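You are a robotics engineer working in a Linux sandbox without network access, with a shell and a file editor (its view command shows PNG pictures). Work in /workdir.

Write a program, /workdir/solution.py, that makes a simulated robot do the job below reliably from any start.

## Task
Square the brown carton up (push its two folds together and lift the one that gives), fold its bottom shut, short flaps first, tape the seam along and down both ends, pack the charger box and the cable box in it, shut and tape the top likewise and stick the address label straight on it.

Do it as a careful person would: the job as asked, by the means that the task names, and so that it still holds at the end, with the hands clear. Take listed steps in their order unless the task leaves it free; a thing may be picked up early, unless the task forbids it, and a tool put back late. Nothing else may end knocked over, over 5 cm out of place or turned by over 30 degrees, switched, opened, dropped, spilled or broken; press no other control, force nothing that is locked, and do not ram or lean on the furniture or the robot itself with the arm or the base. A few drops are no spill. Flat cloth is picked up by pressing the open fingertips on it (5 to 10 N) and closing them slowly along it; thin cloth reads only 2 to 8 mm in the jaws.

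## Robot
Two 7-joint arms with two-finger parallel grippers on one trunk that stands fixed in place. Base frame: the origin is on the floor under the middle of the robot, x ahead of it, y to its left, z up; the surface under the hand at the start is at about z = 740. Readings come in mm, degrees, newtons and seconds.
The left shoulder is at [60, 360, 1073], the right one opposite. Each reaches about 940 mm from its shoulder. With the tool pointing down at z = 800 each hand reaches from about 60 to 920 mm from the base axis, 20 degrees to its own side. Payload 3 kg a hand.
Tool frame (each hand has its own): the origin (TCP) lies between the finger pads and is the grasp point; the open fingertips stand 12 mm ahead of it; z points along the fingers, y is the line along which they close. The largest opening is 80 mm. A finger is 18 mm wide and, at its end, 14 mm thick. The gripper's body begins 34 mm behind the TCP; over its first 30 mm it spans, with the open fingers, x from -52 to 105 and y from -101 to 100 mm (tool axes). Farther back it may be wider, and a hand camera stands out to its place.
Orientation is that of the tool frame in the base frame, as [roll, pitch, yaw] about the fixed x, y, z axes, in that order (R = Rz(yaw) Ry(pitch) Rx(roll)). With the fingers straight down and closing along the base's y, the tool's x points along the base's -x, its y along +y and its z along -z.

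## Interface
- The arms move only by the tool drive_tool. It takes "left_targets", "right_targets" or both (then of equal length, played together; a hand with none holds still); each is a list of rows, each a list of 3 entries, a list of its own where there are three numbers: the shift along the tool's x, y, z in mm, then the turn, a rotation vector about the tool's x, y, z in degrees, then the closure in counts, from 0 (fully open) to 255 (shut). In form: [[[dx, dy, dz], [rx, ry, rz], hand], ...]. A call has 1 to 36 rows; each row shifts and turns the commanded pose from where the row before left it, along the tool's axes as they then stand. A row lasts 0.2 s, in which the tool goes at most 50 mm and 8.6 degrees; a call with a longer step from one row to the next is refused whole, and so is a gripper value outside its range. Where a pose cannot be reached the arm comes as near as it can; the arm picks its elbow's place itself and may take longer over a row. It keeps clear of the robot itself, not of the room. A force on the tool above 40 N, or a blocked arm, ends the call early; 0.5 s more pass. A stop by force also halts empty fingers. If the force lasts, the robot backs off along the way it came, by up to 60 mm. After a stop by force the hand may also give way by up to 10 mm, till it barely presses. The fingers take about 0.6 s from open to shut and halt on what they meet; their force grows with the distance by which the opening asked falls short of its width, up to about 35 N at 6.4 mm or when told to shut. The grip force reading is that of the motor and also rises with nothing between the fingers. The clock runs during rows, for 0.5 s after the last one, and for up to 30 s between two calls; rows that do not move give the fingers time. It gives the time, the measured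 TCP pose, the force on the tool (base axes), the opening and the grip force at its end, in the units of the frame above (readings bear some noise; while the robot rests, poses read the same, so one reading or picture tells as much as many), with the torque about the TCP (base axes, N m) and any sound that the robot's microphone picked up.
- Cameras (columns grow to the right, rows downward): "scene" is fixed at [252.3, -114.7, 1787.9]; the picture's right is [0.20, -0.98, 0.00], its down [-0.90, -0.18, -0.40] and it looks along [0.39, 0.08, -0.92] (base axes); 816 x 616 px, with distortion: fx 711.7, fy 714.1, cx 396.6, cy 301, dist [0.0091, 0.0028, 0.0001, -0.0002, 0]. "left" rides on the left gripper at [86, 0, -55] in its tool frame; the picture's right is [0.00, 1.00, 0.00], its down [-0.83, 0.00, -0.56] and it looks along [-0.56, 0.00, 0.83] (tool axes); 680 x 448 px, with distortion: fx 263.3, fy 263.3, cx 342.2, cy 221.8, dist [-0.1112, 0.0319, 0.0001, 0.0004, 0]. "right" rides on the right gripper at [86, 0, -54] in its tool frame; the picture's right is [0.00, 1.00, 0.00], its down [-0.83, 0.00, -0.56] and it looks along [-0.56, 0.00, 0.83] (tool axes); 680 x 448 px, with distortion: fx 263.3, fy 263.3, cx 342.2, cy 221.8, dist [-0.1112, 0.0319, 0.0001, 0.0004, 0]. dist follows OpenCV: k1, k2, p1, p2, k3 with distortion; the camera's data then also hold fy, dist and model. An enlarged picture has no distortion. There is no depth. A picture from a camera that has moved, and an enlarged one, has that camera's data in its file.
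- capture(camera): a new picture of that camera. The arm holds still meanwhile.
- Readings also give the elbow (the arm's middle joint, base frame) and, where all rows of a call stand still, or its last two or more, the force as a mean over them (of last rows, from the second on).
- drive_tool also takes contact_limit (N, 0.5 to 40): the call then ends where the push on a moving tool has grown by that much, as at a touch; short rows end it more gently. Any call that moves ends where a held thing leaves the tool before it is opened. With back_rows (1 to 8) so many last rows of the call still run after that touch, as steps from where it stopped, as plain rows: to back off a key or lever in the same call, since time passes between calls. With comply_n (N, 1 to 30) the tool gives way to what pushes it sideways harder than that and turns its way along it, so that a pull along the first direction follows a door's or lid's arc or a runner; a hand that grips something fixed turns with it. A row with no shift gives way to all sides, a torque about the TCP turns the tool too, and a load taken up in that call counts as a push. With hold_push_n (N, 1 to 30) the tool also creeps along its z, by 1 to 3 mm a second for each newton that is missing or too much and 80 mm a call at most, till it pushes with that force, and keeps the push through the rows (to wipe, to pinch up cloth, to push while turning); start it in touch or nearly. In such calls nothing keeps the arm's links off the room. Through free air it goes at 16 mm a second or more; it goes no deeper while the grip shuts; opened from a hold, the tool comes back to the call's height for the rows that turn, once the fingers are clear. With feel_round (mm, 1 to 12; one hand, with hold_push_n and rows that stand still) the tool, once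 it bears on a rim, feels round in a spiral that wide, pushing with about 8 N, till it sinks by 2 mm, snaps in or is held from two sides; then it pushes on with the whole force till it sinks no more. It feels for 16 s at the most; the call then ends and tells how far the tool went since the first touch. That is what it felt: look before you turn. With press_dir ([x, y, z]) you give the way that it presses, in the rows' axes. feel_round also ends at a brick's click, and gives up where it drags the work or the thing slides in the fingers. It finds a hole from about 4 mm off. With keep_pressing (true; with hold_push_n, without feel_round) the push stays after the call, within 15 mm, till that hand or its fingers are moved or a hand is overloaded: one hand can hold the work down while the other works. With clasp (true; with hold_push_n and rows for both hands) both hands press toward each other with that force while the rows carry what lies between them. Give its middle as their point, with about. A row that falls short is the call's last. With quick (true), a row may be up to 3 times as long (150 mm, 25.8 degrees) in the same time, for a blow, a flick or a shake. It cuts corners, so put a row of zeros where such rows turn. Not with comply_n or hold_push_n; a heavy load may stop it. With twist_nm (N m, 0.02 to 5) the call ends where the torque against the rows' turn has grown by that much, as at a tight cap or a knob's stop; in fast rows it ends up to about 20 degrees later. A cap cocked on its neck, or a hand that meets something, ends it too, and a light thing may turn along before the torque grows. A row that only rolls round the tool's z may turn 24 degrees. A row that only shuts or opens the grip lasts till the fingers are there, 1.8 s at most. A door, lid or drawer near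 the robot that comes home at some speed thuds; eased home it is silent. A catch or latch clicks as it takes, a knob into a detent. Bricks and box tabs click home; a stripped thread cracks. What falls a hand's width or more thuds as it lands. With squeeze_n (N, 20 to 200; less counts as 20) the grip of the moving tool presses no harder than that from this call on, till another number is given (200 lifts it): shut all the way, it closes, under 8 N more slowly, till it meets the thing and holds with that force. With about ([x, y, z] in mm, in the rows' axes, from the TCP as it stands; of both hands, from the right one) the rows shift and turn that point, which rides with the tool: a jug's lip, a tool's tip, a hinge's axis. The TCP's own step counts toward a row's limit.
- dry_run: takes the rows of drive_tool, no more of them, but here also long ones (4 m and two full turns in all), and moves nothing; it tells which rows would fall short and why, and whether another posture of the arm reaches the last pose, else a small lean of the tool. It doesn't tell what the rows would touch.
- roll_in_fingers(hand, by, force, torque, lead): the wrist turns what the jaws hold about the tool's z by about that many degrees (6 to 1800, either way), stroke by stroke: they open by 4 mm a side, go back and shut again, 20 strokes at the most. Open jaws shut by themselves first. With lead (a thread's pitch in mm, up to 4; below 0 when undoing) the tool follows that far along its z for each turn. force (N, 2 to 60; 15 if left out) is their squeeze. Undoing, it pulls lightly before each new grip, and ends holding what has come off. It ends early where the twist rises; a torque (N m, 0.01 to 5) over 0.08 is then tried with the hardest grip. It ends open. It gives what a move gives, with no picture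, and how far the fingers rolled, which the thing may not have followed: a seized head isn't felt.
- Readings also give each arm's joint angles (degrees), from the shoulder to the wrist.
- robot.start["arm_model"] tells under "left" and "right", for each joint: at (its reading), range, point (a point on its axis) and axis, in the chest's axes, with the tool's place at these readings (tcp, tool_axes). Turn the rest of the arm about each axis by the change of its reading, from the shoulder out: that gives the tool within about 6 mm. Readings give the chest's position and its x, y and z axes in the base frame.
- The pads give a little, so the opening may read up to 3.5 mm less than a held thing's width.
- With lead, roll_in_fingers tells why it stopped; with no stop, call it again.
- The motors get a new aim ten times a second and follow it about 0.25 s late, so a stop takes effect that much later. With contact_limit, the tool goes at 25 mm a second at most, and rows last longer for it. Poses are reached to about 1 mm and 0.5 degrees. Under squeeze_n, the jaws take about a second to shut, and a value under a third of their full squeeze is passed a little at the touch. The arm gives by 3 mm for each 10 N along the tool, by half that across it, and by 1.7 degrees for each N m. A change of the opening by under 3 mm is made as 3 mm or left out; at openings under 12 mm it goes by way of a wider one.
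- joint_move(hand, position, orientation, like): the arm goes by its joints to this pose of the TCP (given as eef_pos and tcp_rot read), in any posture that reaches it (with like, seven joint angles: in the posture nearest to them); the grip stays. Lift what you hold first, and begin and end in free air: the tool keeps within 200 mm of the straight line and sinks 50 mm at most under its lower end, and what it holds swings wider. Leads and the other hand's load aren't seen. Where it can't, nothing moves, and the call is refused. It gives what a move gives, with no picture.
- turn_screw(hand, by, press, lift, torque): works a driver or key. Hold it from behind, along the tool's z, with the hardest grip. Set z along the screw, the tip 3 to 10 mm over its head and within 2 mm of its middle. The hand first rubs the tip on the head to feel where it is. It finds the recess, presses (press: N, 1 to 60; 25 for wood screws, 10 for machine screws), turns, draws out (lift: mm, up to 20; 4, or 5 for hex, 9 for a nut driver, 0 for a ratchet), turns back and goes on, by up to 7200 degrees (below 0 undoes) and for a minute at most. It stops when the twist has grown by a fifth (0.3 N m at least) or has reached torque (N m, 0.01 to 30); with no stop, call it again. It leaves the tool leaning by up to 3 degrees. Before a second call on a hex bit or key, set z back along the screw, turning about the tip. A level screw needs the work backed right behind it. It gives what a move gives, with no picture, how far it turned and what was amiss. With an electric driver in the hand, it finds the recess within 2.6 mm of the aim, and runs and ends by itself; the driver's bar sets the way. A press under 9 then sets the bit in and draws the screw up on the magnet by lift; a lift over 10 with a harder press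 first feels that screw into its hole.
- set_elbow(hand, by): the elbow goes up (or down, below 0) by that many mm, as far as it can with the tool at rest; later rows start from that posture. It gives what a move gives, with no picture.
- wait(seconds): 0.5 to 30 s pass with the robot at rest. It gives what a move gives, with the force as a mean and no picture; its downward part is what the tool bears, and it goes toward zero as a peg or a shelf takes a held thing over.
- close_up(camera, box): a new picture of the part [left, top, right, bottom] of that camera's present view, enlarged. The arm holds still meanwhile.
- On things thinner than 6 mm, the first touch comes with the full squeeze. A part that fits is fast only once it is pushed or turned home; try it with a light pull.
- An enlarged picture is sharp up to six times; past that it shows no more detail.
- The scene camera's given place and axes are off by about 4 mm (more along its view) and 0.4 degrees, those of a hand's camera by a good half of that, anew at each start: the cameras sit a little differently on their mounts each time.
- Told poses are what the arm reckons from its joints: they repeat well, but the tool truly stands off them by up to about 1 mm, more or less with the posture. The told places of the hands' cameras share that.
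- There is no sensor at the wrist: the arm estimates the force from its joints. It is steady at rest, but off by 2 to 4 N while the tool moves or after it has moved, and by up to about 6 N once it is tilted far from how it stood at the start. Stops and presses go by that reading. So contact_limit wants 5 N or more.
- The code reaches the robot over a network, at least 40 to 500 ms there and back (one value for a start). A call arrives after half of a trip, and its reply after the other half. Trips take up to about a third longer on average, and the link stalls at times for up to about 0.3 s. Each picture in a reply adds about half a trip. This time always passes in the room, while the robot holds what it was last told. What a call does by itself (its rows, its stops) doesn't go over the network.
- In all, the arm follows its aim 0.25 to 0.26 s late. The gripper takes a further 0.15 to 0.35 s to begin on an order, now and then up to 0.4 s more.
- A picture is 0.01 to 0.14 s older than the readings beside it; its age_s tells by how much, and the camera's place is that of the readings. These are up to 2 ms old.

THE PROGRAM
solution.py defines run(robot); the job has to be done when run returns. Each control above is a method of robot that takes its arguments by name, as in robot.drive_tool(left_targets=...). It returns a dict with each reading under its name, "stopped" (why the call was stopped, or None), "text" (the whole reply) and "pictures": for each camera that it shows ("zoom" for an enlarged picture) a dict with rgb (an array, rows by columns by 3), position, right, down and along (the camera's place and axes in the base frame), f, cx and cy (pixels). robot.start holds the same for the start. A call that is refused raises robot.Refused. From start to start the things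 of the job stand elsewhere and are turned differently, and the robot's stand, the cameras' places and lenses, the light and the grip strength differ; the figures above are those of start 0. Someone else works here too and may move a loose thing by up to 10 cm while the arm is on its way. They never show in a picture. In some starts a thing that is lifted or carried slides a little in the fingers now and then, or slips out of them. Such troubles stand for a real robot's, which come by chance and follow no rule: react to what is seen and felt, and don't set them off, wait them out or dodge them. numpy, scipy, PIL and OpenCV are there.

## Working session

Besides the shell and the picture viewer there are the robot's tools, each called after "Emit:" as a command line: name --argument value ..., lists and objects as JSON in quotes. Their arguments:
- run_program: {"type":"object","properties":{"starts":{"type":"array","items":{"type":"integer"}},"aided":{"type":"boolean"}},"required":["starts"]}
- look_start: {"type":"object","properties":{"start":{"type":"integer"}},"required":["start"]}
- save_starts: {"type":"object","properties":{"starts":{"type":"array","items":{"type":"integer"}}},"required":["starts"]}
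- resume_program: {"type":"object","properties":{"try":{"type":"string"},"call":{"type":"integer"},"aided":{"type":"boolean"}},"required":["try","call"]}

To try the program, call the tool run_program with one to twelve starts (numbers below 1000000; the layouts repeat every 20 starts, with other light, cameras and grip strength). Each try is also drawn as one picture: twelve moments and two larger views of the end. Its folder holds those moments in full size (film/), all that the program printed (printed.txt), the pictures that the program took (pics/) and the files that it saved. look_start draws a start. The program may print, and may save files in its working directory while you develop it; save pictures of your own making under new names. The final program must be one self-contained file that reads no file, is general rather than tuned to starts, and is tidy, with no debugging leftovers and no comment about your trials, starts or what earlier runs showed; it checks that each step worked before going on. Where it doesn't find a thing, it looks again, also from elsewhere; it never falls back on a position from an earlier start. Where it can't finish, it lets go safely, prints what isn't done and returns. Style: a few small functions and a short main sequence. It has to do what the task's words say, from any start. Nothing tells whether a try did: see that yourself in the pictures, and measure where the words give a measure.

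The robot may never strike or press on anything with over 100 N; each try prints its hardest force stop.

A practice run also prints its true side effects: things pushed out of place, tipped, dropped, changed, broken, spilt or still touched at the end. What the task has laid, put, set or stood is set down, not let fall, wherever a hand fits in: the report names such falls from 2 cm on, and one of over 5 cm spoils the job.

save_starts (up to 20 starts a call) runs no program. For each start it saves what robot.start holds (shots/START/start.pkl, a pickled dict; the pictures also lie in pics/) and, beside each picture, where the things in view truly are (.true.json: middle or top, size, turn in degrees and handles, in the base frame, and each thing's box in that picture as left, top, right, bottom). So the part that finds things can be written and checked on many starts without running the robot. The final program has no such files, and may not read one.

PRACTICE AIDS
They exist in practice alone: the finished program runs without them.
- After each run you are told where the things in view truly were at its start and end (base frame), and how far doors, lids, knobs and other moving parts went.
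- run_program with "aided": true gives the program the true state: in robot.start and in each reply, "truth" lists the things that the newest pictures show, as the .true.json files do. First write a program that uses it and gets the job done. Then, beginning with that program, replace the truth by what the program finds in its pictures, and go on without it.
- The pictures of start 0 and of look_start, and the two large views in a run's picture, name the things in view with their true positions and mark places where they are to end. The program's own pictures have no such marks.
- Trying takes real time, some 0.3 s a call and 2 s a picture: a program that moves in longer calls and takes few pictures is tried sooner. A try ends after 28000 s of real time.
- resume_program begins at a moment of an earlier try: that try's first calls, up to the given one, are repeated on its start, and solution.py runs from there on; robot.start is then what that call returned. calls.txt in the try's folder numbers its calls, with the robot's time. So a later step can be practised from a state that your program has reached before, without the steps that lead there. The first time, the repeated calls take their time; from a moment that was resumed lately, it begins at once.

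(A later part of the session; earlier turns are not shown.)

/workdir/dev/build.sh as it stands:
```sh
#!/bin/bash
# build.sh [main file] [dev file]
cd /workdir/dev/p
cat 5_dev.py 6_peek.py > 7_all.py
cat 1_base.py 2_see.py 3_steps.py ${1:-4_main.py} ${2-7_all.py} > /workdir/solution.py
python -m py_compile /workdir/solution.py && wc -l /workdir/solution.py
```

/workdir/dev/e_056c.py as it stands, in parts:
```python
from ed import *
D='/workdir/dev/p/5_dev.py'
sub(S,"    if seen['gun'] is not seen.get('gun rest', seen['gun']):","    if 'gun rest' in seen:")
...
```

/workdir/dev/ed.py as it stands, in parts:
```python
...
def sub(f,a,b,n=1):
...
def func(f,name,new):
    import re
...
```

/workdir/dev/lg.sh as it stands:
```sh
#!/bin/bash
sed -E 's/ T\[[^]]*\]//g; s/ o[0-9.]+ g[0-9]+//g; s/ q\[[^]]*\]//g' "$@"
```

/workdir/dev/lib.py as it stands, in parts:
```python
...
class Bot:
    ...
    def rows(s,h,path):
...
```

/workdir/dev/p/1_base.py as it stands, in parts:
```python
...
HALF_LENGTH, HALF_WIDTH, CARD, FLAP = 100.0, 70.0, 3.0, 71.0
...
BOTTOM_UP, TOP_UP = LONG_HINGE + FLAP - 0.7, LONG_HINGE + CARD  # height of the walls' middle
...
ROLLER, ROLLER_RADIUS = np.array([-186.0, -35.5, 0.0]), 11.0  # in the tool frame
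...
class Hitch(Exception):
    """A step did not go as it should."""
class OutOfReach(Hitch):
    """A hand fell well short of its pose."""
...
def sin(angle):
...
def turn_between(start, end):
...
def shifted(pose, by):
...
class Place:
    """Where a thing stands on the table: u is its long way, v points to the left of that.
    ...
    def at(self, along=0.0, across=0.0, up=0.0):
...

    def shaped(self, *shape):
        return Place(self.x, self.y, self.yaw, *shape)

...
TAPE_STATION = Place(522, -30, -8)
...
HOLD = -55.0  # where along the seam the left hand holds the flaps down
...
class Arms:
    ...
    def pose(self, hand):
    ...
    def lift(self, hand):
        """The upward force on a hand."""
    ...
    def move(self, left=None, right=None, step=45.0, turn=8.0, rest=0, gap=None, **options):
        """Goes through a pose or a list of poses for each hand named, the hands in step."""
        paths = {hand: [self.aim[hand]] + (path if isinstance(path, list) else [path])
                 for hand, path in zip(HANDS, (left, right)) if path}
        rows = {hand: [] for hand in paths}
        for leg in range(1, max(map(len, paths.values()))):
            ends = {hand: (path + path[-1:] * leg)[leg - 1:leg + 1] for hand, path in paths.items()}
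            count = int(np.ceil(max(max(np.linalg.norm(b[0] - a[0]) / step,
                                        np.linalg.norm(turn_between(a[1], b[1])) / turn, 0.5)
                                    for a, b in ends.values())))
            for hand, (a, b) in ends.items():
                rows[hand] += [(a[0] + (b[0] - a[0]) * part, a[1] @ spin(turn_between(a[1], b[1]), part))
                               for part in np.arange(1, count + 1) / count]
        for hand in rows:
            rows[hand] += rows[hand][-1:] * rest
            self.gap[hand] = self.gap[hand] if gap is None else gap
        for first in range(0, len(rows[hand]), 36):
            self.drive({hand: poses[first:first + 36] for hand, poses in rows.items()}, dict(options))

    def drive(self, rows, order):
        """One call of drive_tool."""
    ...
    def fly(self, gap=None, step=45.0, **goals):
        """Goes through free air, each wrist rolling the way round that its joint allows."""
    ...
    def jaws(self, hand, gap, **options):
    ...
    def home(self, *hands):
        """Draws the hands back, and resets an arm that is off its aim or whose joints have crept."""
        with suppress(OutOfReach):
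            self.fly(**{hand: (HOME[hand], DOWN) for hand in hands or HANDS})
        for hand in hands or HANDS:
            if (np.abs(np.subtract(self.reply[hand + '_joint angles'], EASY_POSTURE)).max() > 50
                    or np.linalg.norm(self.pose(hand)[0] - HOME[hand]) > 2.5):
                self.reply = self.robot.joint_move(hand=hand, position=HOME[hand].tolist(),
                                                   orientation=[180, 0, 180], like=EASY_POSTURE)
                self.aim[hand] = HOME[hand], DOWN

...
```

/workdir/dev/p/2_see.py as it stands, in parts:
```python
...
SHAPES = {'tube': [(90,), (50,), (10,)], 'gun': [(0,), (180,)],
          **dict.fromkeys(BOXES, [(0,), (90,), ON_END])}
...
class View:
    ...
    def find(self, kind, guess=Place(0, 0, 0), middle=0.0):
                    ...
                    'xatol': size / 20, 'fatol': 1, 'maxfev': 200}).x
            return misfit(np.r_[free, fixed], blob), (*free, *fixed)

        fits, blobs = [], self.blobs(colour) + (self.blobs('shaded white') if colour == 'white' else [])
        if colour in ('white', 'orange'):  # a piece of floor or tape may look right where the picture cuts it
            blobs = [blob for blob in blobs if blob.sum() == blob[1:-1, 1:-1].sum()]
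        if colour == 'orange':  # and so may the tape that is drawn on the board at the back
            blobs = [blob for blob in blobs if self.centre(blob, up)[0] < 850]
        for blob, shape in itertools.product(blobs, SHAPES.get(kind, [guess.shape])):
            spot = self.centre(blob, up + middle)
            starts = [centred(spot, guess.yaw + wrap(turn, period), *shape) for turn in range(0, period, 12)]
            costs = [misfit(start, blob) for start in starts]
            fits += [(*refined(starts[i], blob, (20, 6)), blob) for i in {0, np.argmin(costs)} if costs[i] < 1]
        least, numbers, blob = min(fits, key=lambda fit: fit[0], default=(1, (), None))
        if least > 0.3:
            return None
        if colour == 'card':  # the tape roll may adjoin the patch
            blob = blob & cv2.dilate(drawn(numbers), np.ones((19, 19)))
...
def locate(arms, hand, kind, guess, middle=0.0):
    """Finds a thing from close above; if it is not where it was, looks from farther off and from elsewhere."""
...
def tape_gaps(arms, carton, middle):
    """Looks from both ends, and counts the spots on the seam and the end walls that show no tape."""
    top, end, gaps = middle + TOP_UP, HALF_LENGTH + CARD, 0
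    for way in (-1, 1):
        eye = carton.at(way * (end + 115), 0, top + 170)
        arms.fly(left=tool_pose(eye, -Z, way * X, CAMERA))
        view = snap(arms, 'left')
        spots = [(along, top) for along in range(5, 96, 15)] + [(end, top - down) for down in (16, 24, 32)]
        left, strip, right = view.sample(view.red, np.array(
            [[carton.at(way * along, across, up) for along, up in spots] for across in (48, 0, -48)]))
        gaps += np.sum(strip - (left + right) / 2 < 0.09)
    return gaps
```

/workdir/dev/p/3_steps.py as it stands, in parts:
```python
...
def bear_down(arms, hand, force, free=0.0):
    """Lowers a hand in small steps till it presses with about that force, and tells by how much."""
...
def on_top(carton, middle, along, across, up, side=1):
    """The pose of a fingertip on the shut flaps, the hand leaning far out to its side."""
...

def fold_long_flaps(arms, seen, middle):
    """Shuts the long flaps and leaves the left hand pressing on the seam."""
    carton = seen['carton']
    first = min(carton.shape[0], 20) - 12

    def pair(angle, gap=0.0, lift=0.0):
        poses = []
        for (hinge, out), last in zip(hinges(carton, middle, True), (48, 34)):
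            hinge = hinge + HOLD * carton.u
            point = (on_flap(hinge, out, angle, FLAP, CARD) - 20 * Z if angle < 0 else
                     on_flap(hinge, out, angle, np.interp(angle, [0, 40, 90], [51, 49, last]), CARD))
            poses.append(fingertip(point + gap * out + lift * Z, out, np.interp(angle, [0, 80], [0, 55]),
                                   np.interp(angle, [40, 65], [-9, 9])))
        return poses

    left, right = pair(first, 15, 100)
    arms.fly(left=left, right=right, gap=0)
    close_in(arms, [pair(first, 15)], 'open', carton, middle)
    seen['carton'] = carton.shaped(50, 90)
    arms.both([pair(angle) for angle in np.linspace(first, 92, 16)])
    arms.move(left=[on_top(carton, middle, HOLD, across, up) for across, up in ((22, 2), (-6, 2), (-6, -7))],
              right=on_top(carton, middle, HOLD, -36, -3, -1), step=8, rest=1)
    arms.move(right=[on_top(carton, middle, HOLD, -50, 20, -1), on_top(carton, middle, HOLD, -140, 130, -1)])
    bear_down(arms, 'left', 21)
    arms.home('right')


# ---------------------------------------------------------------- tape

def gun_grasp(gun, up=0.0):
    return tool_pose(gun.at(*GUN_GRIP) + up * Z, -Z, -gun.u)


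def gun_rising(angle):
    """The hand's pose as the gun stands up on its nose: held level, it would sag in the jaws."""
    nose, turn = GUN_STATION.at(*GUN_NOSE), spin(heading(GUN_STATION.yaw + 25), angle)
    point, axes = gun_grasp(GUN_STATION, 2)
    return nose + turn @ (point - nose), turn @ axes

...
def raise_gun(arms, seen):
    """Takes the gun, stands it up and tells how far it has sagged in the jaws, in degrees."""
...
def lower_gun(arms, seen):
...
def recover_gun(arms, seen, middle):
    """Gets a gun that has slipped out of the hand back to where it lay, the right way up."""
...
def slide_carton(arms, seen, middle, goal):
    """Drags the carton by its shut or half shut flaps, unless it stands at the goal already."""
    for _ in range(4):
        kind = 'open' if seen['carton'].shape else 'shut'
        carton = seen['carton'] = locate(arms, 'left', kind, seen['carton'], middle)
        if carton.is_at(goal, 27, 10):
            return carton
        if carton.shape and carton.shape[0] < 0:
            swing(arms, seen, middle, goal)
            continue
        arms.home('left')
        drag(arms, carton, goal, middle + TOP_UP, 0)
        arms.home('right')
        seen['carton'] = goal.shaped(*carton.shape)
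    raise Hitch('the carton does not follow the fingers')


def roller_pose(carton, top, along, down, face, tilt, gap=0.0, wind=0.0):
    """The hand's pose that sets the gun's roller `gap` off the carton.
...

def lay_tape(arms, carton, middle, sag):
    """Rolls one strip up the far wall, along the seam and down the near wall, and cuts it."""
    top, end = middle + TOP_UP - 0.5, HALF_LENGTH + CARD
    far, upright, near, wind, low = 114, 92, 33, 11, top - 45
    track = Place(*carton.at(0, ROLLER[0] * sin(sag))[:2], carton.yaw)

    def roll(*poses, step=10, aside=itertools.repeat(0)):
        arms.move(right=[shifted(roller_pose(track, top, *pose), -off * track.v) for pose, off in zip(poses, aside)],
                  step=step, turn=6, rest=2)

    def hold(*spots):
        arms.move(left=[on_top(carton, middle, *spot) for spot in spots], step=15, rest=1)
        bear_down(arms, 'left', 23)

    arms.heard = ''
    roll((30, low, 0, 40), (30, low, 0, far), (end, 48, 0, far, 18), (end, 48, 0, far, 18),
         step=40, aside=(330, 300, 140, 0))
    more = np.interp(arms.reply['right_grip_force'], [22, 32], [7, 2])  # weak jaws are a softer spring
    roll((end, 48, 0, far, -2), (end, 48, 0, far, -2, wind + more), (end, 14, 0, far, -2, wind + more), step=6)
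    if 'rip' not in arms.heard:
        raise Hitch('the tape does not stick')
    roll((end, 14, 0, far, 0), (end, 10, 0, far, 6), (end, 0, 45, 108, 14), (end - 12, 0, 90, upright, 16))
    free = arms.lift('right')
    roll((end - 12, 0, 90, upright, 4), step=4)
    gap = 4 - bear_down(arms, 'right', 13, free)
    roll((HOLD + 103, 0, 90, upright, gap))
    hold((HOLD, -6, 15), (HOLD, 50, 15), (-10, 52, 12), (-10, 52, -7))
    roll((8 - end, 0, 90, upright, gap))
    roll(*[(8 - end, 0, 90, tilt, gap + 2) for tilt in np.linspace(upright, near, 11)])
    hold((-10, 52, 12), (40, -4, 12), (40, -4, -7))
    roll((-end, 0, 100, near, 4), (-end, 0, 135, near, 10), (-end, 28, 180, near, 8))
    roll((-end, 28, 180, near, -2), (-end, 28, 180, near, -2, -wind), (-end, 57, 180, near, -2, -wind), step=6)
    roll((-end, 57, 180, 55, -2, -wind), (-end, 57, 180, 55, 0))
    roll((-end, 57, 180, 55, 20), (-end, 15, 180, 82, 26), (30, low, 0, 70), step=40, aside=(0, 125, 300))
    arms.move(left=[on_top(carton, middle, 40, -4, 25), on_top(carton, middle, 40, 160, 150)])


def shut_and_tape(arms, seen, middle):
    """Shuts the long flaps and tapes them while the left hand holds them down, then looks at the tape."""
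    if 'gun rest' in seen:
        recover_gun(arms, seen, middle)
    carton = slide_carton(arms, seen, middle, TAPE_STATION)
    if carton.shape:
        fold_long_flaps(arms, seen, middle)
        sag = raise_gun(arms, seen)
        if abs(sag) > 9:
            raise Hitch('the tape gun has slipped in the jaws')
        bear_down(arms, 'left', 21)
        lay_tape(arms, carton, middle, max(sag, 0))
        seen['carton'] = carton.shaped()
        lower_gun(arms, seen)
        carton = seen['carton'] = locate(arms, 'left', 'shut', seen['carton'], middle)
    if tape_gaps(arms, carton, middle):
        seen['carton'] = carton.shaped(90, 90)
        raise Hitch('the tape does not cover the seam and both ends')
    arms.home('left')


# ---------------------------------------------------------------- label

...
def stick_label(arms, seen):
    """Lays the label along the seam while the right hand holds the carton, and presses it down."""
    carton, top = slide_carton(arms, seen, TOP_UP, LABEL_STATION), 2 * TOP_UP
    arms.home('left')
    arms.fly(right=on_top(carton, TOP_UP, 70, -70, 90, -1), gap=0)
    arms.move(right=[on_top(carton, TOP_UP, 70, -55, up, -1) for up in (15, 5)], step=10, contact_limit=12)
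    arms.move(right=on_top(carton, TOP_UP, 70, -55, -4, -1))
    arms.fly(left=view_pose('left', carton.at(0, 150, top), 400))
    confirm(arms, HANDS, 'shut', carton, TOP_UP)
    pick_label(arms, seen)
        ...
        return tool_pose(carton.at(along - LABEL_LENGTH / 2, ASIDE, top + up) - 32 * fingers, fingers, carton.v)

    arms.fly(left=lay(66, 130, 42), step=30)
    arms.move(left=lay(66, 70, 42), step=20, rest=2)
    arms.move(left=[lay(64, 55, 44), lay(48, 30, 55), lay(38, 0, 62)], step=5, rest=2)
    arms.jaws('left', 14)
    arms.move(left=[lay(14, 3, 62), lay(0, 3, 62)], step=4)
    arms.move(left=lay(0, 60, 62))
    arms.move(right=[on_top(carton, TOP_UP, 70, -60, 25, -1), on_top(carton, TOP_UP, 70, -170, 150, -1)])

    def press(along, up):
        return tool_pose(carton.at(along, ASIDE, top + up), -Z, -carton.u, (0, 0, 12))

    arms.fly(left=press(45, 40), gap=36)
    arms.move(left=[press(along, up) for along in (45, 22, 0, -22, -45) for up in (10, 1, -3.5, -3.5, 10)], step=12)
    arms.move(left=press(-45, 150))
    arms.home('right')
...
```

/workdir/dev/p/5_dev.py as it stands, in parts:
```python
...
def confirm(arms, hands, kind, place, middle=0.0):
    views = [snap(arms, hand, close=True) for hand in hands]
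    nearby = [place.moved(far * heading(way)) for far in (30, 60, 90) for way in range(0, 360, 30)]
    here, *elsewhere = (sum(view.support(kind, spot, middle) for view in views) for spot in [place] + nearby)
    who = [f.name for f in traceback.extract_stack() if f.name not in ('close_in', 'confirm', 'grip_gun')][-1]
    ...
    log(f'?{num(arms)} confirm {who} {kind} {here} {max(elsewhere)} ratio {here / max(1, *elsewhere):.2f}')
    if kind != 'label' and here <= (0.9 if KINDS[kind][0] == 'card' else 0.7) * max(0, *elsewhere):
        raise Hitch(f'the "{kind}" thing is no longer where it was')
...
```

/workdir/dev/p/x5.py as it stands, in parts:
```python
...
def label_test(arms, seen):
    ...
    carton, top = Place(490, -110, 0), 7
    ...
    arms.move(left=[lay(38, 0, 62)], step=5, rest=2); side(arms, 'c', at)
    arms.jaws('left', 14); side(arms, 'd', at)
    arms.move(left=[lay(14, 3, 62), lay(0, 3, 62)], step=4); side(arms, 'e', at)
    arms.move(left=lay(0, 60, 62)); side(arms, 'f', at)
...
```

```bash
cd /workdir/runs; sed -n '/== 17/,/@352/p' 065_start221/log.txt | sed -E 's/ T\[[^]]*\]//g; s/ o[0-9.]+ g[0-9]+//g' | cut -c1-420 | tail -32; echo; for d in 06[45]_*; do grep -h "fold_long_flaps" $d/log.txt | grep '^#' | awk 'NR==2||NR==3||NR==7||NR==8' | sed -E 's/ T\[[^]]*\]//g; s/ o[0-9.]+ g[0-9]+//g; s/ F\[[^]]*\]//g; s/fold_long_flaps//' | cut -c1-150 | sed "s/^/${d:9} /" | awk 'NR%2==1'; done
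```

```text
== 17 turning it for the tape again @320
#321 t698 look:1324 L[446,-41,1205] F[-2,0,1] q[-57,-43,75,97,41,94,17]
@322 t698 l open 503,-41,80,-41,118 iou 0.97
#323 t702 swing:910 L[430,331,1120] F[-2,0,1] q[-48,-48,42,142,30,79,-23]
#324 t705 swing:915 R[608,-59,1003] F[0,-1,-2] q[51,18,-24,106,9,58,-57]
#325 t711 swing:916 R[608,-59,884] F[-1,0,-1] q[31,49,-13,72,28,96,-67]
?326 confirm swing open 91660 86859 ratio 1.06
#327 t714 swing:918 R[608,-59,883] F[0,0,0] q[31,50,-13,72,28,97,-67]
#328 t718 swing:922 R[508,-134,884] F[2,0,-2] q[37,10,-15,140,82,37,-41]
#329 t720 swing:925 R[507,-135,884] F[2,0,-3] q[37,10,-15,141,82,37,-42]
#330 t721 swing:927 R[504,-154,915] F[2,0,-2] q[36,4,-17,143,75,38,-37]
#331 t723 swing:928 R[507,-135,1004] F[0,0,0] q[37,-3,-10,133,-1,50,36]
#332 t725 swing:929 R[429,-379,1119] F[-1,2,-1] q[27,-38,-25,144,-16,72,12]
#333 t728 look:1324 L[465,-30,1204] F[-2,1,1] q[-60,-41,77,96,39,93,17]
@334 t728 l open 522,-28,-7,-40,138 iou 0.97
== 18 shutting and taping the top @334
#335 t730 look:1324 L[465,-28,1204] F[-1,0,2] q[-59,-41,77,97,39,93,16]
@336 t730 l open 522,-29,-7,-39,148 iou 0.97
#337 t735 fold_long_flaps:956 L[487,129,978] F[-2,1,1] q[-51,-16,79,137,21,49,-85] R[448,-171,977] F[1,0,-2] q[58,-14,-33,147,-11,46,-49]
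#338 t740 fold_long_flaps:957 L[487,129,878] F[-2,0,2] q[-86,-21,117,139,32,36,-92] R[448,-171,878] F[0,0,-2] q[60,2,-33,150,2,28,-58]
?340 confirm fold_long_flaps open 44495 30338 ratio 1.47
#341 t745 fold_long_flaps:959 L[476,40,898] F[0,3,3] q[-127,-11,163,136,43,31,-98] R[460,-78,894] F[-1,-2,1] q[18,6,18,145,51,20,-95] left hand out of reach, approached as far as the arm can: row 10 (row 10: the arm would meet the other arm; short by 5.0 mm and 4.0 degrees)
HITCH ['shut_and_tape:1171', 'fold_long_flaps:959', 'both:229'] the left hand cannot reach
#343 t749 back_off:267 L[476,40,897] F[-1,4,4] q[-127,-11,163,136,43,31,-98]
#344 t751 back_off:269 L[476,40,1019] F[-1,2,1] q[-102,5,137,134,21,42,-78]
#345 t754 withdraw:262 L[428,330,1119] F[-2,0,0] q[-131,44,144,143,-25,75,28]
#347 t762 back_off:267 R[460,-78,893] F[0,-1,-1] q[18,6,17,145,51,20,-94]
#348 t765 back_off:269 R[471,4,1029] F[1,0,-2] q[20,-3,19,134,30,35,-66]
#349 t768 withdraw:262 R[451,-216,1281] F[0,0,-2] q[2,-15,26,103,-20,108,24]
#351 t773 look:1324 L[465,-28,1205] F[-1,1,1] q[15,0,28,99,0,81,44]
@352 t773 l open 533,14,-16,89,108 iou 0.89

202 #138 t363 :954 L[492,126,940] q[8,2,21,138,-1,40,-70] R[445,-177,939] q[22,-8,4,150,1,38,-56]
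203 #132 t302 :954 L[496,127,944] q[13,2,16,137,-1,41,-70] R[447,-175,942] q[18,-8,8,149,2,39,-57]
203 #331 t730 :953 L[491,128,978] q[-23,-4,51,136,4,46,-73] R[450,-171,979] q[25,-12,1,147,0,45,-56]
209 #126 t304 :954 L[495,123,946] q[2,2,26,137,-1,42,-70] R[445,-175,946] q[22,-9,4,150,1,39,-56]
209 #291 t689 :953 L[484,121,981] q[9,-4,20,137,2,46,-70] R[447,-174,981] q[20,-13,6,147,2,46,-59]
210 #141 t318 :954 L[493,130,943] q[13,1,15,138,0,41,-71] R[443,-172,943] q[22,-9,4,150,1,39,-56]
210 #304 t672 :953 L[488,126,979] q[-22,-5,50,137,5,46,-73] R[447,-170,980] q[25,-12,1,147,0,45,-56]
211 #150 t319 :954 L[497,131,941] q[13,2,15,137,-1,41,-71] R[447,-174,939] q[18,-8,8,150,2,38,-56]
211 #311 t658 :953 L[490,129,976] q[-37,-6,65,137,8,46,-75] R[450,-173,976] q[49,-13,-23,147,-7,45,-51]
212 #133 t307 :954 L[495,129,942] q[13,2,15,138,-1,41,-71] R[446,-174,942] q[22,-8,4,150,1,39,-56]
212 #315 t706 :953 L[489,126,978] q[-22,-4,51,137,4,46,-72] R[450,-174,980] q[25,-12,1,147,0,45,-57]
213 #139 t331 :954 L[496,124,940] q[-25,4,53,137,-5,41,-67] R[446,-179,939] q[-2,-9,28,150,7,38,-61]
213 #286 t673 :953 L[488,123,980] q[12,-3,17,136,1,46,-70] R[448,-175,980] q[19,-13,6,148,2,45,-58]
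214 #137 t346 :954 L[492,127,939] q[-58,47,90,134,-56,62,-32] R[445,-178,940] q[33,-8,-8,150,-2,38,-54]
214 #300 t762 :953 L[485,125,978] q[12,-3,16,137,1,46,-69] R[446,-176,978] q[72,-18,-46,148,-18,47,-44]
215 #130 t306 :957 L[492,128,944] q[-5,1,33,138,-1,41,-70] R[443,-174,945] q[19,-9,7,150,1,39,-56]
215 #318 t737 :956 L[484,127,979] q[-20,-5,48,138,6,46,-72] R[445,-171,980] q[25,-13,1,148,0,45,-56]
216 #128 t300 :957 L[498,128,939] q[12,2,16,137,-1,40,-70] R[448,-178,938] q[80,-13,-57,149,-18,40,-43]
216 #294 t697 :956 L[492,128,973] q[-24,-3,52,137,4,45,-72] R[452,-177,974] q[23,-11,2,147,0,44,-58]
217 #149 t342 :957 L[496,126,943] q[1,2,27,137,-2,41,-70] R[445,-175,941] q[23,-8,3,150,1,38,-55]
217 #316 t718 :956 L[490,127,977] q[12,-3,17,137,1,46,-71] R[448,-174,977] q[69,-17,-44,147,-16,46,-44]
218 #142 t336 :957 L[492,126,945] q[2,1,27,138,-1,41,-70] R[443,-173,944] q[22,-9,4,150,1,39,-55]
218 #324 t748 :956 L[486,125,977] q[-37,-7,66,137,9,46,-75] R[447,-174,979] q[50,-14,-25,148,-8,45,-51]
219 #127 t276 :957 L[496,129,942] q[-26,3,54,137,-4,41,-68] R[449,-174,941] q[18,-8,8,149,2,38,-56]
219 #312 t668 :956 L[485,126,978] q[-4,-4,33,137,3,46,-71] R[446,-174,978] q[90,-28,-65,146,-33,52,-32]
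221 #132 t294 :957 L[498,128,941] q[1,2,27,137,-2,41,-70] R[447,-176,941] q[17,-8,8,150,2,38,-56]
221 #337 t735 :956 L[487,129,978] q[-51,-16,79,137,21,49,-85] R[448,-171,977] q[58,-14,-33,147,-11,46,-49]
224 #129 t289 :957 L[495,127,940] q[13,2,15,138,-1,40,-70] R[445,-179,940] q[22,-8,4,150,1,38,-56]
224 #299 t659 :956 L[486,128,976] q[12,-3,17,137,1,46,-70] R[447,-174,976] q[70,-17,-45,148,-17,46,-45]
231 #144 t309 :957 L[501,134,941] q[-2,3,29,137,-2,41,-71] R[451,-171,941] q[83,-13,-59,148,-18,40,-42]
231 #215 t471 :956 L[482,70,1073] q[26,-7,7,127,6,58,-69] R[456,-111,1072] q[59,-17,-26,136,-4,56,-46]
```

```bash
cd /workdir/runs; for d in 06[045]_*; do echo "$d $(awk '/  sag/{s=$3; n=0} / lay_tape/{n++} /bear right/ && n==4 {printf "%s(sag %s) ", $4, s; n=99}' $d/log.txt)"; done; sed -n '/  sag/,/gaps/p' 065_start231/log.txt | head -36 | sed -E 's/ q\[[^]]*\]//g' | cut -c1-200
```

```text
060_start200 6.58(sag -0.03) 9.1(sag -0.78) 
060_start201 7.14(sag -1.11) 9.58(sag -1.13) 
060_start202 
060_start203 
060_start204 5.43(sag -1.04) 6.78(sag -0.22) 
060_start205 4.31(sag -0.45) 4.31(sag -0.18) 
060_start206 2.69(sag -1.01) 4.56(sag -0.92) 
060_start207 3.44(sag -0.49) 7.39(sag -0.79) 
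060_start208 5.57(sag -0.75) 9.52(sag -0.7) 
060_start209 
064_start202 
064_start203 3.58(sag -0.41) 8.04(sag -0.39) 
064_start209 6.36(sag -0.73) 6.83(sag -0.84) 
064_start210 6.33(sag -0.96) 6.89(sag -1.0) 
064_start211 2.07(sag 0.69) 3.47(sag 1.47) 4.48(sag 1.3) 5.32(sag 1.11) 
064_start212 4.4(sag -0.24) 8.43(sag -0.17) 
064_start213 4.14(sag -0.36) 8.6(sag -0.97) 
064_start214 7.45(sag -0.54) 6.58(sag -0.24) 
065_start215 1.71(sag -1.06) 4.96(sag -0.78) 
065_start216 1.46(sag -1.1) 7.14(sag -0.59) 
065_start217 1.93(sag -0.94) 5.71(sag -1.31) 
065_start218 2.04(sag -0.61) 5.74(sag -0.74) 
065_start219 6.86(sag -0.87) 15.96(sag -0.82) 8.06(sag -1.28) 
065_start221 4.7(sag -1.03) 
065_start224 5.38(sag 0.92) 7.9(sag -0.34) 
065_start231 0.0(sag -1.25) 5.93(sag -1.23) 
  sag -> -1.25
  bear left -> 0.0
#164 t350 lay_tape:1143 L[477,-19,927] F[1,2,19] T[-0.1,0.1,-0.0] o0.0 g32 R[768,-66,1020] F[-2,-1,0] T[-0.0,0.5,-0.0] o22.0 g24
#165 t354 lay_tape:1146 L[477,-19,927] F[0,2,19] T[-0.1,0.2,-0.0] o0.0 g32 R[750,-65,1054] F[3,-3,0] T[-0.3,-0.5,0.0] o27.0 g27 heard: rip, rip
#166 t358 lay_tape:1149 L[477,-19,927] F[3,2,19] T[-0.3,0.2,-0.1] o0.0 g32 R[662,-48,1124] F[-2,-1,0] T[0.2,0.6,-0.2] o22.0 g21
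#167 t360 lay_tape:1151 L[477,-19,927] F[3,2,19] T[-0.4,0.2,-0.1] o0.0 g31 R[663,-49,1118] F[0,-1,13] T[-0.1,0.8,0.2] o22.0 g21 heard: rip
  bear right -> 0.0
#168 t362 lay_tape:1153 L[477,-19,927] F[3,2,19] T[-0.3,0.2,-0.1] o0.0 g32 R[620,-42,1118] F[1,-1,12] T[0.4,0.7,0.4] o22.0 g22 heard: rip
#169 t365 lay_tape:1154 L[531,31,927] F[3,1,19] T[0.0,0.0,-0.1] o0.0 g32 R[620,-42,1118] F[0,-1,12] T[0.2,0.6,0.2] o22.0 g22
#170 t366 bear_down:694 L[532,31,927] F[3,1,21] T[0.1,0.0,-0.1] o0.0 g32
  bear left -> 1.15
#171 t370 lay_tape:1155 L[532,31,927] F[2,1,21] T[0.0,0.0,-0.1] o0.0 g32 R[480,-19,1118] F[0,-2,13] T[0.3,0.6,0.1] o22.0 g22 heard: rip, rip, rip
#172 t375 lay_tape:1156 L[532,31,927] F[2,2,21] T[-0.2,0.2,-0.0] o0.0 g32 R[302,9,1060] F[-1,-1,-2] T[0.5,0.6,-0.1] o22.0 g22
#173 t378 lay_tape:1157 L[572,-31,927] F[3,2,15] T[0.0,-0.0,-0.2] o0.0 g32 R[302,10,1060] F[0,-1,0] T[0.1,0.7,0.2] o22.0 g22
#174 t379 bear_down:694 L[572,-31,927] F[3,2,20] T[0.0,-0.0,-0.2] o0.0 g32
  bear left -> 2.3
#175 t383 lay_tape:1158 L[572,-31,927] F[1,0,18] T[-0.1,0.0,0.0] o0.0 g32 R[272,16,1021] F[-14,1,14] T[-0.2,-0.4,0.1] o24.8 g27
#176 t386 lay_tape:1159 L[572,-31,927] F[2,1,18] T[-0.1,-0.1,-0.1] o0.0 g32 R[283,14,990] F[-11,1,12] T[-0.2,-0.3,0.2] o24.5 g25
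#177 t389 lay_tape:1160 L[574,-30,926] F[10,-2,14] T[0.1,-0.1,0.2] o0.0 g32 R[339,7,1036] F[-14,0,22] T[-0.2,-1.4,-0.3] o31.0 g26
#178 t393 lay_tape:1161 L[573,-31,926] F[5,0,16] T[0.0,0.0,0.0] o0.0 g32 R[493,-325,970] F[-1,0,0] T[0.0,0.7,-0.1] o22.3 g25 heard: snap
#179 t395 lay_tape:1162 L[596,130,1079] F[3,0,1] T[-0.1,0.2,-0.2] o0.0 g32 R[493,-326,970] F[0,-1,0] T[0.1,0.6,0.2] o22.3 g25
#180 t397 lower_gun:1018 R[546,-524,908] F[0,-2,0] T[0.1,0.5,-0.0] o22.3 g25
#181 t401 lower_gun:1019 R[501,-428,769] F[0,-1,1] T[0.0,-0.3,-0.2] o22.0 g24
#182 t404 return_gun:1027 R[637,-632,767] F[-2,0,6] T[-0.0,0.3,-0.3] o22.0 g24
#183 t408 return_gun:1028 R[636,-632,767] F[-1,0,4] T[0.2,-0.0,-0.1] o69.5 g0
#184 t409 return_gun:1029 R[637,-631,915] F[0,-2,1] T[0.3,0.1,-0.1] o69.5 g0
?185 confirm return_gun gun 5553 6742 ratio 0.82
#186 t412 return_gun:1032 R[430,-381,1118] F[2,0,0] T[0.1,0.1,-0.1] o69.5 g0
#187 t415 look:1324 L[487,-26,1225] F[3,1,0] T[-0.0,0.2,-0.0] o0.0 g32
@188 t415 l shut 590,-40,-9 iou 0.91
#189 t417 look:1324 L[525,-39,1221] F[2,-1,0] T[0.1,0.1,0.1] o0.0 g32
@190 t417 l shut 588,-39,-9 iou 0.97
#191 t420 tape_gaps:575 L[461,-4,1030] F[1,1,0] T[0.0,0.1,-0.0] o0.0 g32
  sag -> -1.3
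  bear left -> 0.0
#236 t516 lay_tape:1143 L[470,-22,927] F[2,1,20] T[-0.2,-0.1,-0.0] o0.0 g32 R[760,-65,1020] F[-2,-1,0] T[0.0,0.2,-0.0] o22.0 g25
```

```bash
cd /workdir/runs; for d in 06[45]_*; do awk -v d=${d:9} '/  sag/{n=0} / lay_tape/{n++; if(n==4||n==5||n==7||n==8||n==10){match($0,/R\[[^]]*\] F\[[^]]*\]/); s=s" "substr($0,RSTART+1,RLENGTH-1)}; if(n==10){print d, s; s=""}} /  sag/{s=""}' $d/log.txt; done | sort -t, -k3,3n | cut -c1-160; grep -h "return_gun gun" 06[45]*/log.txt | awk '{printf "%s ", $NF}'; grep " r gun" 065_start231/log.txt | head -4
```

```text
211  [664,-55,1046] F[2,3,-1] [621,-49,1045] F[5,2,14] [481,-28,1045] F[5,2,12] [303,-4,989] F[3,4,0] [276,0,950] F[2,4,-1]
214  [651,-50,1046] F[-1,-3,-3] [609,-45,1043] F[2,-3,5] [468,-27,1043] F[2,-3,7] [289,-4,988] F[-1,-2,-2] [263,0,950] F[-1,-2,-4]
215  [651,-46,1046] F[-1,-1,-1] [608,-40,1044] F[0,-2,10] [468,-22,1044] F[1,-2,8] [289,-1,988] F[-1,-1,-4] [262,2,949] F[0,-1,-3]
216  [659,-48,1046] F[2,2,0] [616,-42,1042] F[5,3,11] [476,-24,1042] F[4,2,13] [296,-2,986] F[2,3,1] [270,2,949] F[1,1,-1]
203  [649,-48,1047] F[-1,0,-2] [608,-42,1042] F[0,-1,9] [466,-23,1042] F[1,-1,10] [288,2,986] F[-1,0,0] [262,6,950] F[-1,0,0]
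210  [654,-47,1047] F[-3,-1,1] [612,-41,1042] F[-2,-3,10] [471,-22,1042] F[-3,-1,7] [293,2,988] F[-3,-2,-5] [266,7,949] F[-2,-1,-4]
211  [655,-53,1047] F[3,3,3] [613,-47,1046] F[4,4,11] [472,-27,1046] F[4,4,12] [294,-3,990] F[2,4,1] [267,1,949] F[1,3,-3]
211  [657,-54,1047] F[2,5,-1] [615,-48,1046] F[4,4,12] [473,-28,1046] F[4,2,11] [297,-5,990] F[3,3,-1] [268,0,950] F[3,4,-1]
212  [655,-51,1047] F[2,2,-2] [614,-45,1042] F[3,2,10] [472,-25,1042] F[4,2,12] [294,-1,986] F[2,2,0] [268,3,949] F[1,2,-3]
217  [655,-48,1047] F[2,0,-2] [613,-42,1045] F[2,0,7] [472,-23,1045] F[1,2,9] [294,2,989] F[1,1,-7] [268,5,950] F[0,1,-6]
218  [652,-49,1047] F[0,0,-5] [611,-43,1043] F[1,0,6] [470,-25,1044] F[2,0,4] [291,-2,988] F[-1,2,-6] [264,1,950] F[-1,1,-5]
219  [650,-56,1047] F[4,1,-7] [609,-47,1043] F[5,2,4] [470,-19,1042] F[7,0,4] [293,15,986] F[3,1,-7] [266,20,950] F[2,1,-7]
219  [654,-47,1047] F[6,0,-7] [614,-43,1038] F[13,0,3] [470,-22,1041] F[4,0,13] [291,-1,980] F[4,0,-2] [263,5,954] F[0,3,4]
224  [654,-48,1047] F[3,1,-2] [612,-41,1042] F[3,-2,7] [470,-23,1043] F[5,-4,8] [292,0,986] F[3,-2,-1] [265,3,948] F[2,-2,-4]
209  [653,-49,1048] F[1,3,-2] [610,-44,1042] F[3,2,7] [470,-26,1042] F[4,3,8] [291,-4,987] F[2,3,-4] [265,0,949] F[1,4,-4]
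213  [654,-50,1048] F[1,1,-3] [611,-44,1041] F[0,-1,6] [470,-25,1041] F[2,1,7] [292,-2,986] F[0,1,-3] [265,1,950] F[0,0,-2]
213  [655,-55,1112] F[1,1,0] [613,-48,1111] F[4,-2,12] [473,-26,1111] F[0,0,9] [296,1,1054] F[-1,0,0] [269,5,1014] F[0,1,-4]
203  [658,-54,1113] F[-1,2,2] [615,-47,1111] F[0,0,8] [474,-24,1111] F[1,1,9] [298,5,1056] F[-1,1,-2] [271,10,1016] F[-2,1,0]
211  [657,-53,1114] F[4,3,5] [615,-46,1114] F[3,4,14] [474,-23,1114] F[3,4,10] [297,6,1057] F[1,4,-2] [270,11,1015] F[2,5,-2]
212  [657,-52,1114] F[1,3,0] [614,-46,1112] F[2,2,4] [474,-23,1112] F[4,1,5] [296,6,1056] F[2,1,-4] [270,10,1016] F[2,1,-6]
214  [655,-54,1114] F[-2,-2,-1] [612,-47,1109] F[0,-2,4] [472,-26,1108] F[0,-3,6] [294,1,1054] F[-2,-3,0] [267,6,1016] F[-2,-3,-2]
216  [658,-53,1114] F[3,2,3] [616,-47,1113] F[4,0,7] [476,-24,1114] F[3,2,8] [298,4,1058] F[2,1,-3] [272,8,1015] F[1,3,-2]
217  [657,-54,1114] F[3,2,0] [615,-47,1113] F[2,1,8] [475,-24,1113] F[3,2,8] [298,5,1057] F[1,1,-6] [271,10,1015] F[0,1,-6]
218  [653,-53,1114] F[0,0,-1] [611,-46,1114] F[2,1,4] [470,-23,1114] F[0,-1,3] [294,5,1059] F[-2,1,-5] [266,10,1016] F[0,0,-4]
219  [659,-51,1114] F[3,1,-5] [618,-44,1109] F[4,1,4] [477,-21,1110] F[3,0,2] [299,7,1054] F[4,1,-6] [273,11,1016] F[2,1,-8]
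221  [658,-54,1114] F[4,0,-3] [616,-47,1112] F[4,0,5] [475,-24,1112] F[2,0,4] [299,5,1057] F[3,-2,-6] [272,9,1017] F[3,-1,-7]
224  [655,-58,1114] F[2,-1,-1] [613,-51,1112] F[6,-2,10] [473,-29,1112] F[4,-3,8] [295,-1,1055] F[4,-1,2] [269,4,1016] F[2,-1,-4]
209  [655,-56,1115] F[1,3,-2] [614,-50,1111] F[3,2,6] [473,-26,1111] F[4,3,3] [296,3,1055] F[2,4,-4] [269,7,1017] F[2,3,-4]
210  [653,-51,1115] F[-4,-1,0] [611,-44,1111] F[-3,-3,6] [471,-21,1111] F[-1,-2,7] [293,7,1055] F[-2,0,-2] [267,11,1017] F[-4,-1,-3]
215  [653,-52,1116] F[0,-3,2] [611,-46,1115] F[-2,-2,5] [471,-24,1115] F[0,-2,6] [294,5,1060] F[0,-2,-4] [267,9,1017] F[-2,0,-5]
231  [663,-49,1118] F[0,-1,13] [620,-42,1118] F[1,-1,12] [480,-19,1118] F[0,-2,13] [302,9,1060] F[-1,-1,-2] [272,16,1021] F[-14,1,14]
1.66 -1.83 1.63 1.42 1.83 1.92 1.41 1.44 1.45 1.62 1.52 1.46 1.05 1.79 1.53 1.25 1.34 1.38 1.41 1.88 1.90 1.00 1.18 1.12 1.30 1.29 1.33 1.40 1.13 1.35 1.74 1.57 1.68 0.82 1.46 1.36 1.45 1.42 1.44 @153 t324 r gun 683,-620,-8,0 iou 0.93
@225 t491 r gun 703,-621,-7,0 iou 0.95
@273 t593 r gun 708,-620,-6,0 iou 0.95
@331 t717 r gun 713,-619,-6,0 iou 0.95
```

```bash
cd /workdir/dev; cat > e1.py <<'E'
from ed import *
sub(B,'''        for hand in rows:
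            if any(line.startswith(hand) and 'short by' in line for line in lines):
                wanted, self.aim[hand] = self.aim[hand], self.pose(hand)
                if (np.linalg.norm(wanted[0] - self.aim[hand][0]) > 12
                        or np.linalg.norm(turn_between(wanted[1], self.aim[hand][1])) > 10):
                    raise OutOfReach(f'the {hand} hand cannot reach')
''','''        short = [hand for hand in rows if any(line.startswith(hand) and 'short by' in line for line in lines)]
        self.aim.update({hand: self.pose(hand) for hand in short})
        for hand in short:
            (point, axes), wanted = self.aim[hand], rows[hand][-1]
            if np.linalg.norm(wanted[0] - point) > 12 or np.linalg.norm(turn_between(wanted[1], axes)) > 10:
                raise OutOfReach(f'the {hand} hand cannot reach')
''')
sub(B,"EASY_POSTURE)).max() > 50","EASY_POSTURE)).max() > 28")
sub(V,"""        for blob, shape in itertools.product(blobs, SHAPES.get(kind, [guess.shape])):
""","""        shapes = SHAPES.get(kind, [guess.shape])
        if kind == 'open':
            shapes += [(angle, guess.shape[1]) for angle in (-40, 5, 55) if abs(angle - guess.shape[0]) > 25]
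        for blob, shape in itertools.product(blobs, shapes):
""")
sub(V,'''    """Looks from both ends, and counts the spots on the seam and the end walls that show no tape."""''',
'''    """Looks from both ends, and counts how many of 20 spots on the seam and the end walls show no tape."""''')
sub(S,"if carton.shape and carton.shape[0] < 0:","if carton.gapes():")
sub(B,'''    def shaped(self, *shape):''','''    def gapes(self):
        return bool(self.shape) and self.shape[0] < 28

    def shaped(self, *shape):''')
sub(S,'''    """Drags the carton by its shut or half shut flaps, unless it stands at the goal already."""''',
'''    """Moves the carton to the goal, by an open flap or by its shut or half shut ones."""''')
sub(S,'''    bear_down(arms, 'left', 21)
    arms.home('right')


# ---------------------------------------------------------------- tape
''','''    bear_down(arms, 'left', 21)
    arms.home('right')


def hold_beside_seam(arms, seen, middle):
    """Leaves the left hand pressing on a carton that is taped in part: on the tape itself it would slip."""
    carton = seen['carton']
    arms.fly(left=on_top(carton, middle, HOLD, 55, 90), gap=0)
    arms.move(left=[on_top(carton, middle, HOLD, 38, up) for up in (20, 6)], step=10, contact_limit=12)
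    arms.move(left=on_top(carton, middle, HOLD, 38, -5), rest=1)
    bear_down(arms, 'left', 21)


# ---------------------------------------------------------------- tape
''')
func(S,'lay_tape','''
def lay_tape(arms, carton, middle, sag):
    """Rolls one strip up the far wall, along the seam and down the near wall, and cuts it."""
    top, end = middle + TOP_UP - 0.5, HALF_LENGTH + CARD
    far, upright, near, wind, low = 114, 92, 33, 11, top - 45
    track = Place(*carton.at(0, ROLLER[0] * sin(sag))[:2], carton.yaw)
    slid = 0.0  # how far the gun has slid out of the jaws

    def roll(*spots, step=10, aside=itertools.repeat(0)):
        poses = [roller_pose(track, top, *spot) for spot in spots]
        arms.move(right=[shifted(pose, slid * pose[1][:, 0] - off * track.v) for pose, off in zip(poses, aside)],
                  step=step, turn=6, rest=2)

    def hold(*spots):
        arms.move(left=[shifted(arms.aim['left'], 22 * Z)] + [on_top(carton, middle, *spot) for spot in spots],
                  step=15, rest=1)
        bear_down(arms, 'left', 23)

    arms.heard = ''
    roll((30, low, 0, 40), (30, low, 0, far), (end, 48, 0, far, 22), (end, 48, 0, far, 22),
         step=40, aside=(330, 300, 140, 0))
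    more = np.interp(arms.reply['right_grip_force'], [21, 29], [7, 1])  # weak jaws are a softer spring
    roll((end, 48, 0, far, -2), (end, 48, 0, far, -2, wind + more), (end, 14, 0, far, -2, wind + more), step=6)
    if 'rip' not in arms.heard:
        raise Hitch('the tape does not stick')
    roll((end, 14, 0, far, 0), (end, 10, 0, far, 8), (end, 0, 45, 108, 17), (end - 12, 0, 90, upright, 21))
    free = arms.lift('right')
    roll((end - 12, 0, 90, upright, 12), step=4)
    gap = 12 - bear_down(arms, 'right', 13, free)
    slid = max(arms.pose('right')[0][2] - roller_pose(track, top, 0, 0, 90, upright, 1)[0][2], 0)
    roll((HOLD + 103, 0, 90, upright, gap - slid))
    hold((HOLD, 50, 15), (-10, 52, 12), (-10, 52, -7))
    roll((8 - end, 0, 90, upright, gap - slid))
    roll(*[(8 - end, 0, 90, tilt, gap - slid + 2) for tilt in np.linspace(upright, near, 11)])
    hold((40, -4, 12), (40, -4, -7))
    roll((-end, 0, 100, near, 8), (-end, 0, 135, near, 16), (-end, 28, 180, near, 15))
    roll((-end, 28, 180, near, -2), (-end, 28, 180, near, -2, -wind), (-end, 57, 180, near, -2, -wind), step=6)
    roll((-end, 57, 180, 55, -2, -wind), (-end, 57, 180, 55, 0))
    roll((-end, 57, 180, 55, 20), (-end, 15, 180, 82, 26), (30, low, 0, 70), step=40, aside=(0, 125, 300))
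    arms.move(left=[on_top(carton, middle, 40, -4, 25), on_top(carton, middle, 40, 160, 150)])
''')
func(S,'shut_and_tape','''
def shut_and_tape(arms, seen, middle):
    """Shuts the long flaps and tapes them while the left hand holds them down, then looks at the tape."""
    if 'gun rest' in seen:
        recover_gun(arms, seen, middle)
    carton = slide_carton(arms, seen, middle, TAPE_STATION)
    gaps = 20 if carton.gapes() else tape_gaps(arms, carton, middle)
    if gaps:
        (fold_long_flaps if gaps > 8 else hold_beside_seam)(arms, seen, middle)
        seen['carton'] = carton.shaped(50, 90)
        sag = raise_gun(arms, seen)
        if abs(sag) > 9:
            raise Hitch('the tape gun has slipped in the jaws')
        bear_down(arms, 'left', 21)
        lay_tape(arms, carton, middle, max(sag, 0))
        lower_gun(arms, seen)
        carton = locate(arms, 'left', 'shut', carton.shaped(), middle)
        if tape_gaps(arms, carton, middle):
            raise Hitch('the tape does not cover the seam and both ends')
    seen['carton'] = carton.shaped()
    arms.home('left')
''')
sub(S,'''    arms.jaws('left', 14)
''','''    arms.move(right=[on_top(carton, TOP_UP, *spot, -1) for spot in ((70, -55, 9), (48, 0, 9), (48, 0, -5))],
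              step=12, rest=1)
    arms.jaws('left', 14)
''')
sub(S,"arms.move(right=[on_top(carton, TOP_UP, 70, -60, 25, -1), on_top(carton, TOP_UP, 70, -170, 150, -1)])",
"arms.move(right=[on_top(carton, TOP_UP, *spot, -1) for spot in ((48, 0, 9), (48, -40, 25), (70, -170, 150))])")
sub(S,'''    """Lays the label along the seam while the right hand holds the carton, and presses it down."""''',
'''    """Lays the label along the seam and presses it down; the right hand pins it while the left comes off its glue."""''')
sub('/workdir/dev/p/5_dev.py',"kind != 'label' and ","")
E
python e1.py; ./build.sh; python mock.py q 0 1 5 11 2>&1 | cut -c1-200 | tail -20
```

```text
1392 /workdir/solution.py
  flip_gun 1093 right m12 1093 [ 412. -394.  849.] [100.  31. -87. 162.  81.  29. -62.] tab68 feed325 board341
  flip_gun 1096 right m11 1096 [ 387. -394.  879.] [106.  53. -98. 163.  71.  57. -53.] tab105 feed473 board398
The carton is packed, taped and labelled.
layout 5 time 763
  stand_bottom_up 813 right m7 813 [ 371. -132. 1070.] [  3. -50.  32. 167.  80.  42.  19.] tab175 feed452 board438
  stand_bottom_up 706 right m-1 706 [ 430. -201.  908.] [  91.  -89. -101.  142.  149.  -16. -101.] tab45 feed425 board343
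  shut_and_tape 1177 right m10 1177 [ 255.    7. 1061.] [-68.  63. 108. 164. 149.  25. -89.] tab121 feed523 board600
  shut_and_tape 1178 right m12 1178 [ 255.    7. 1023.] [ -62.   74.   93.  162.  150.   22. -107.] tab84 feed533 board562
  shut_and_tape 1180 right m-1 1180 [ 390. -163. 1082.] [-79.  93. 102. 150. 148. -14. -62.] tab158 feed426 board351
  flip_gun 1093 right m12 1093 [ 412. -394.  849.] [100.  31. -87. 162.  81.  29. -62.] tab68 feed364 board341
  flip_gun 1096 right m11 1096 [ 387. -394.  879.] [106.  53. -98. 163.  71.  57. -53.] tab105 feed552 board398
The carton is packed, taped and labelled.
layout 11 time 770
  stand_bottom_up 813 right m7 813 [ 371. -132. 1070.] [  3. -50.  32. 167.  80.  42.  19.] tab175 feed332 board438
  stand_bottom_up 706 right m-1 706 [ 430. -201.  908.] [  91.  -89. -101.  142.  149.  -16. -101.] tab45 feed364 board343
  shut_and_tape 1177 right m10 1177 [ 255.    7. 1061.] [-68.  63. 108. 164. 149.  25. -89.] tab121 feed283 board600
  shut_and_tape 1178 right m12 1178 [ 255.    7. 1023.] [ -62.   74.   93.  162.  150.   22. -107.] tab84 feed286 board562
  shut_and_tape 1180 right m-1 1180 [ 390. -163. 1082.] [-79.  93. 102. 150. 148. -14. -62.] tab158 feed267 board351
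  flip_gun 1093 right m12 1093 [ 412. -394.  849.] [100.  31. -87. 162.  81.  29. -62.] tab68 feed378 board341
  flip_gun 1096 right m11 1096 [ 387. -394.  879.] [106.  53. -98. 163.  71.  57. -53.] tab105 feed477 board398
```

```bash
cd /workdir/runs; grep -B8 -A3 "gaps -> 12" 065_start219/log.txt | grep -v bear | ../dev/lg.sh | cut -c1-110; grep " l open" 065_start219/log.txt | tail -3;  grep " l open" 065_start231/log.txt | tail -9; grep " l open" 064_start211/log.txt | tail -4
```

```text
#356 t777 return_gun:1028 R[792,-506,768] F[1,0,0]
#357 t778 return_gun:1029 R[792,-505,918] F[1,0,1]
?358 confirm return_gun gun 7056 6251 ratio 1.13
#359 t781 return_gun:1032 R[429,-379,1122] F[2,-2,0]
#360 t785 look:1324 L[476,-32,1158] F[-1,-1,1]
@361 t785 l shut 513,-3,-13 iou 0.95
#362 t788 tape_gaps:575 L[385,46,963] F[0,-1,2]
#364 t793 tape_gaps:575 L[638,-56,963] F[-2,-2,-2]
  gaps -> 12
HITCH ['shut_and_tape:1182'] the tape does not cover the seam and both ends
#367 t796 back_off:269 R[429,-378,1131] F[1,-1,1]
#368 t797 withdraw:262 R[429,-379,1121] F[0,0,1]
@311 t663 l open 521,-30,-7,-39,151 iou 0.97
@374 t811 l open 514,-4,-14,116,81 iou 0.96
@384 t830 l open 521,-31,-11,141,83 iou 0.96
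@140 t297 l open 530,-26,-9,-43,128 iou 0.97
@142 t300 l open 529,-26,-9,-43,142 iou 0.97
@202 t442 l open 590,-40,-9,97,108 iou 0.98
@214 t465 l open 522,-28,-9,82,131 iou 0.98
@262 t567 l open 504,-25,-7,80,91 iou 0.98
@310 t673 l open 491,-22,-6,81,80 iou 0.98
@321 t692 l open 524,-29,-7,83,99 iou 0.98
@371 t805 l open 511,-27,-6,80,87 iou 0.98
@454 t986 l open 505,-28,-9,82,90 iou 0.98
@308 t651 l open 524,-29,-8,-41,126 iou 0.98
@310 t653 l open 524,-29,-8,-41,133 iou 0.98
@373 t797 l open 527,-31,-8,106,114 iou 0.97
@435 t934 l open 534,-32,-8,99,111 iou 0.98
```

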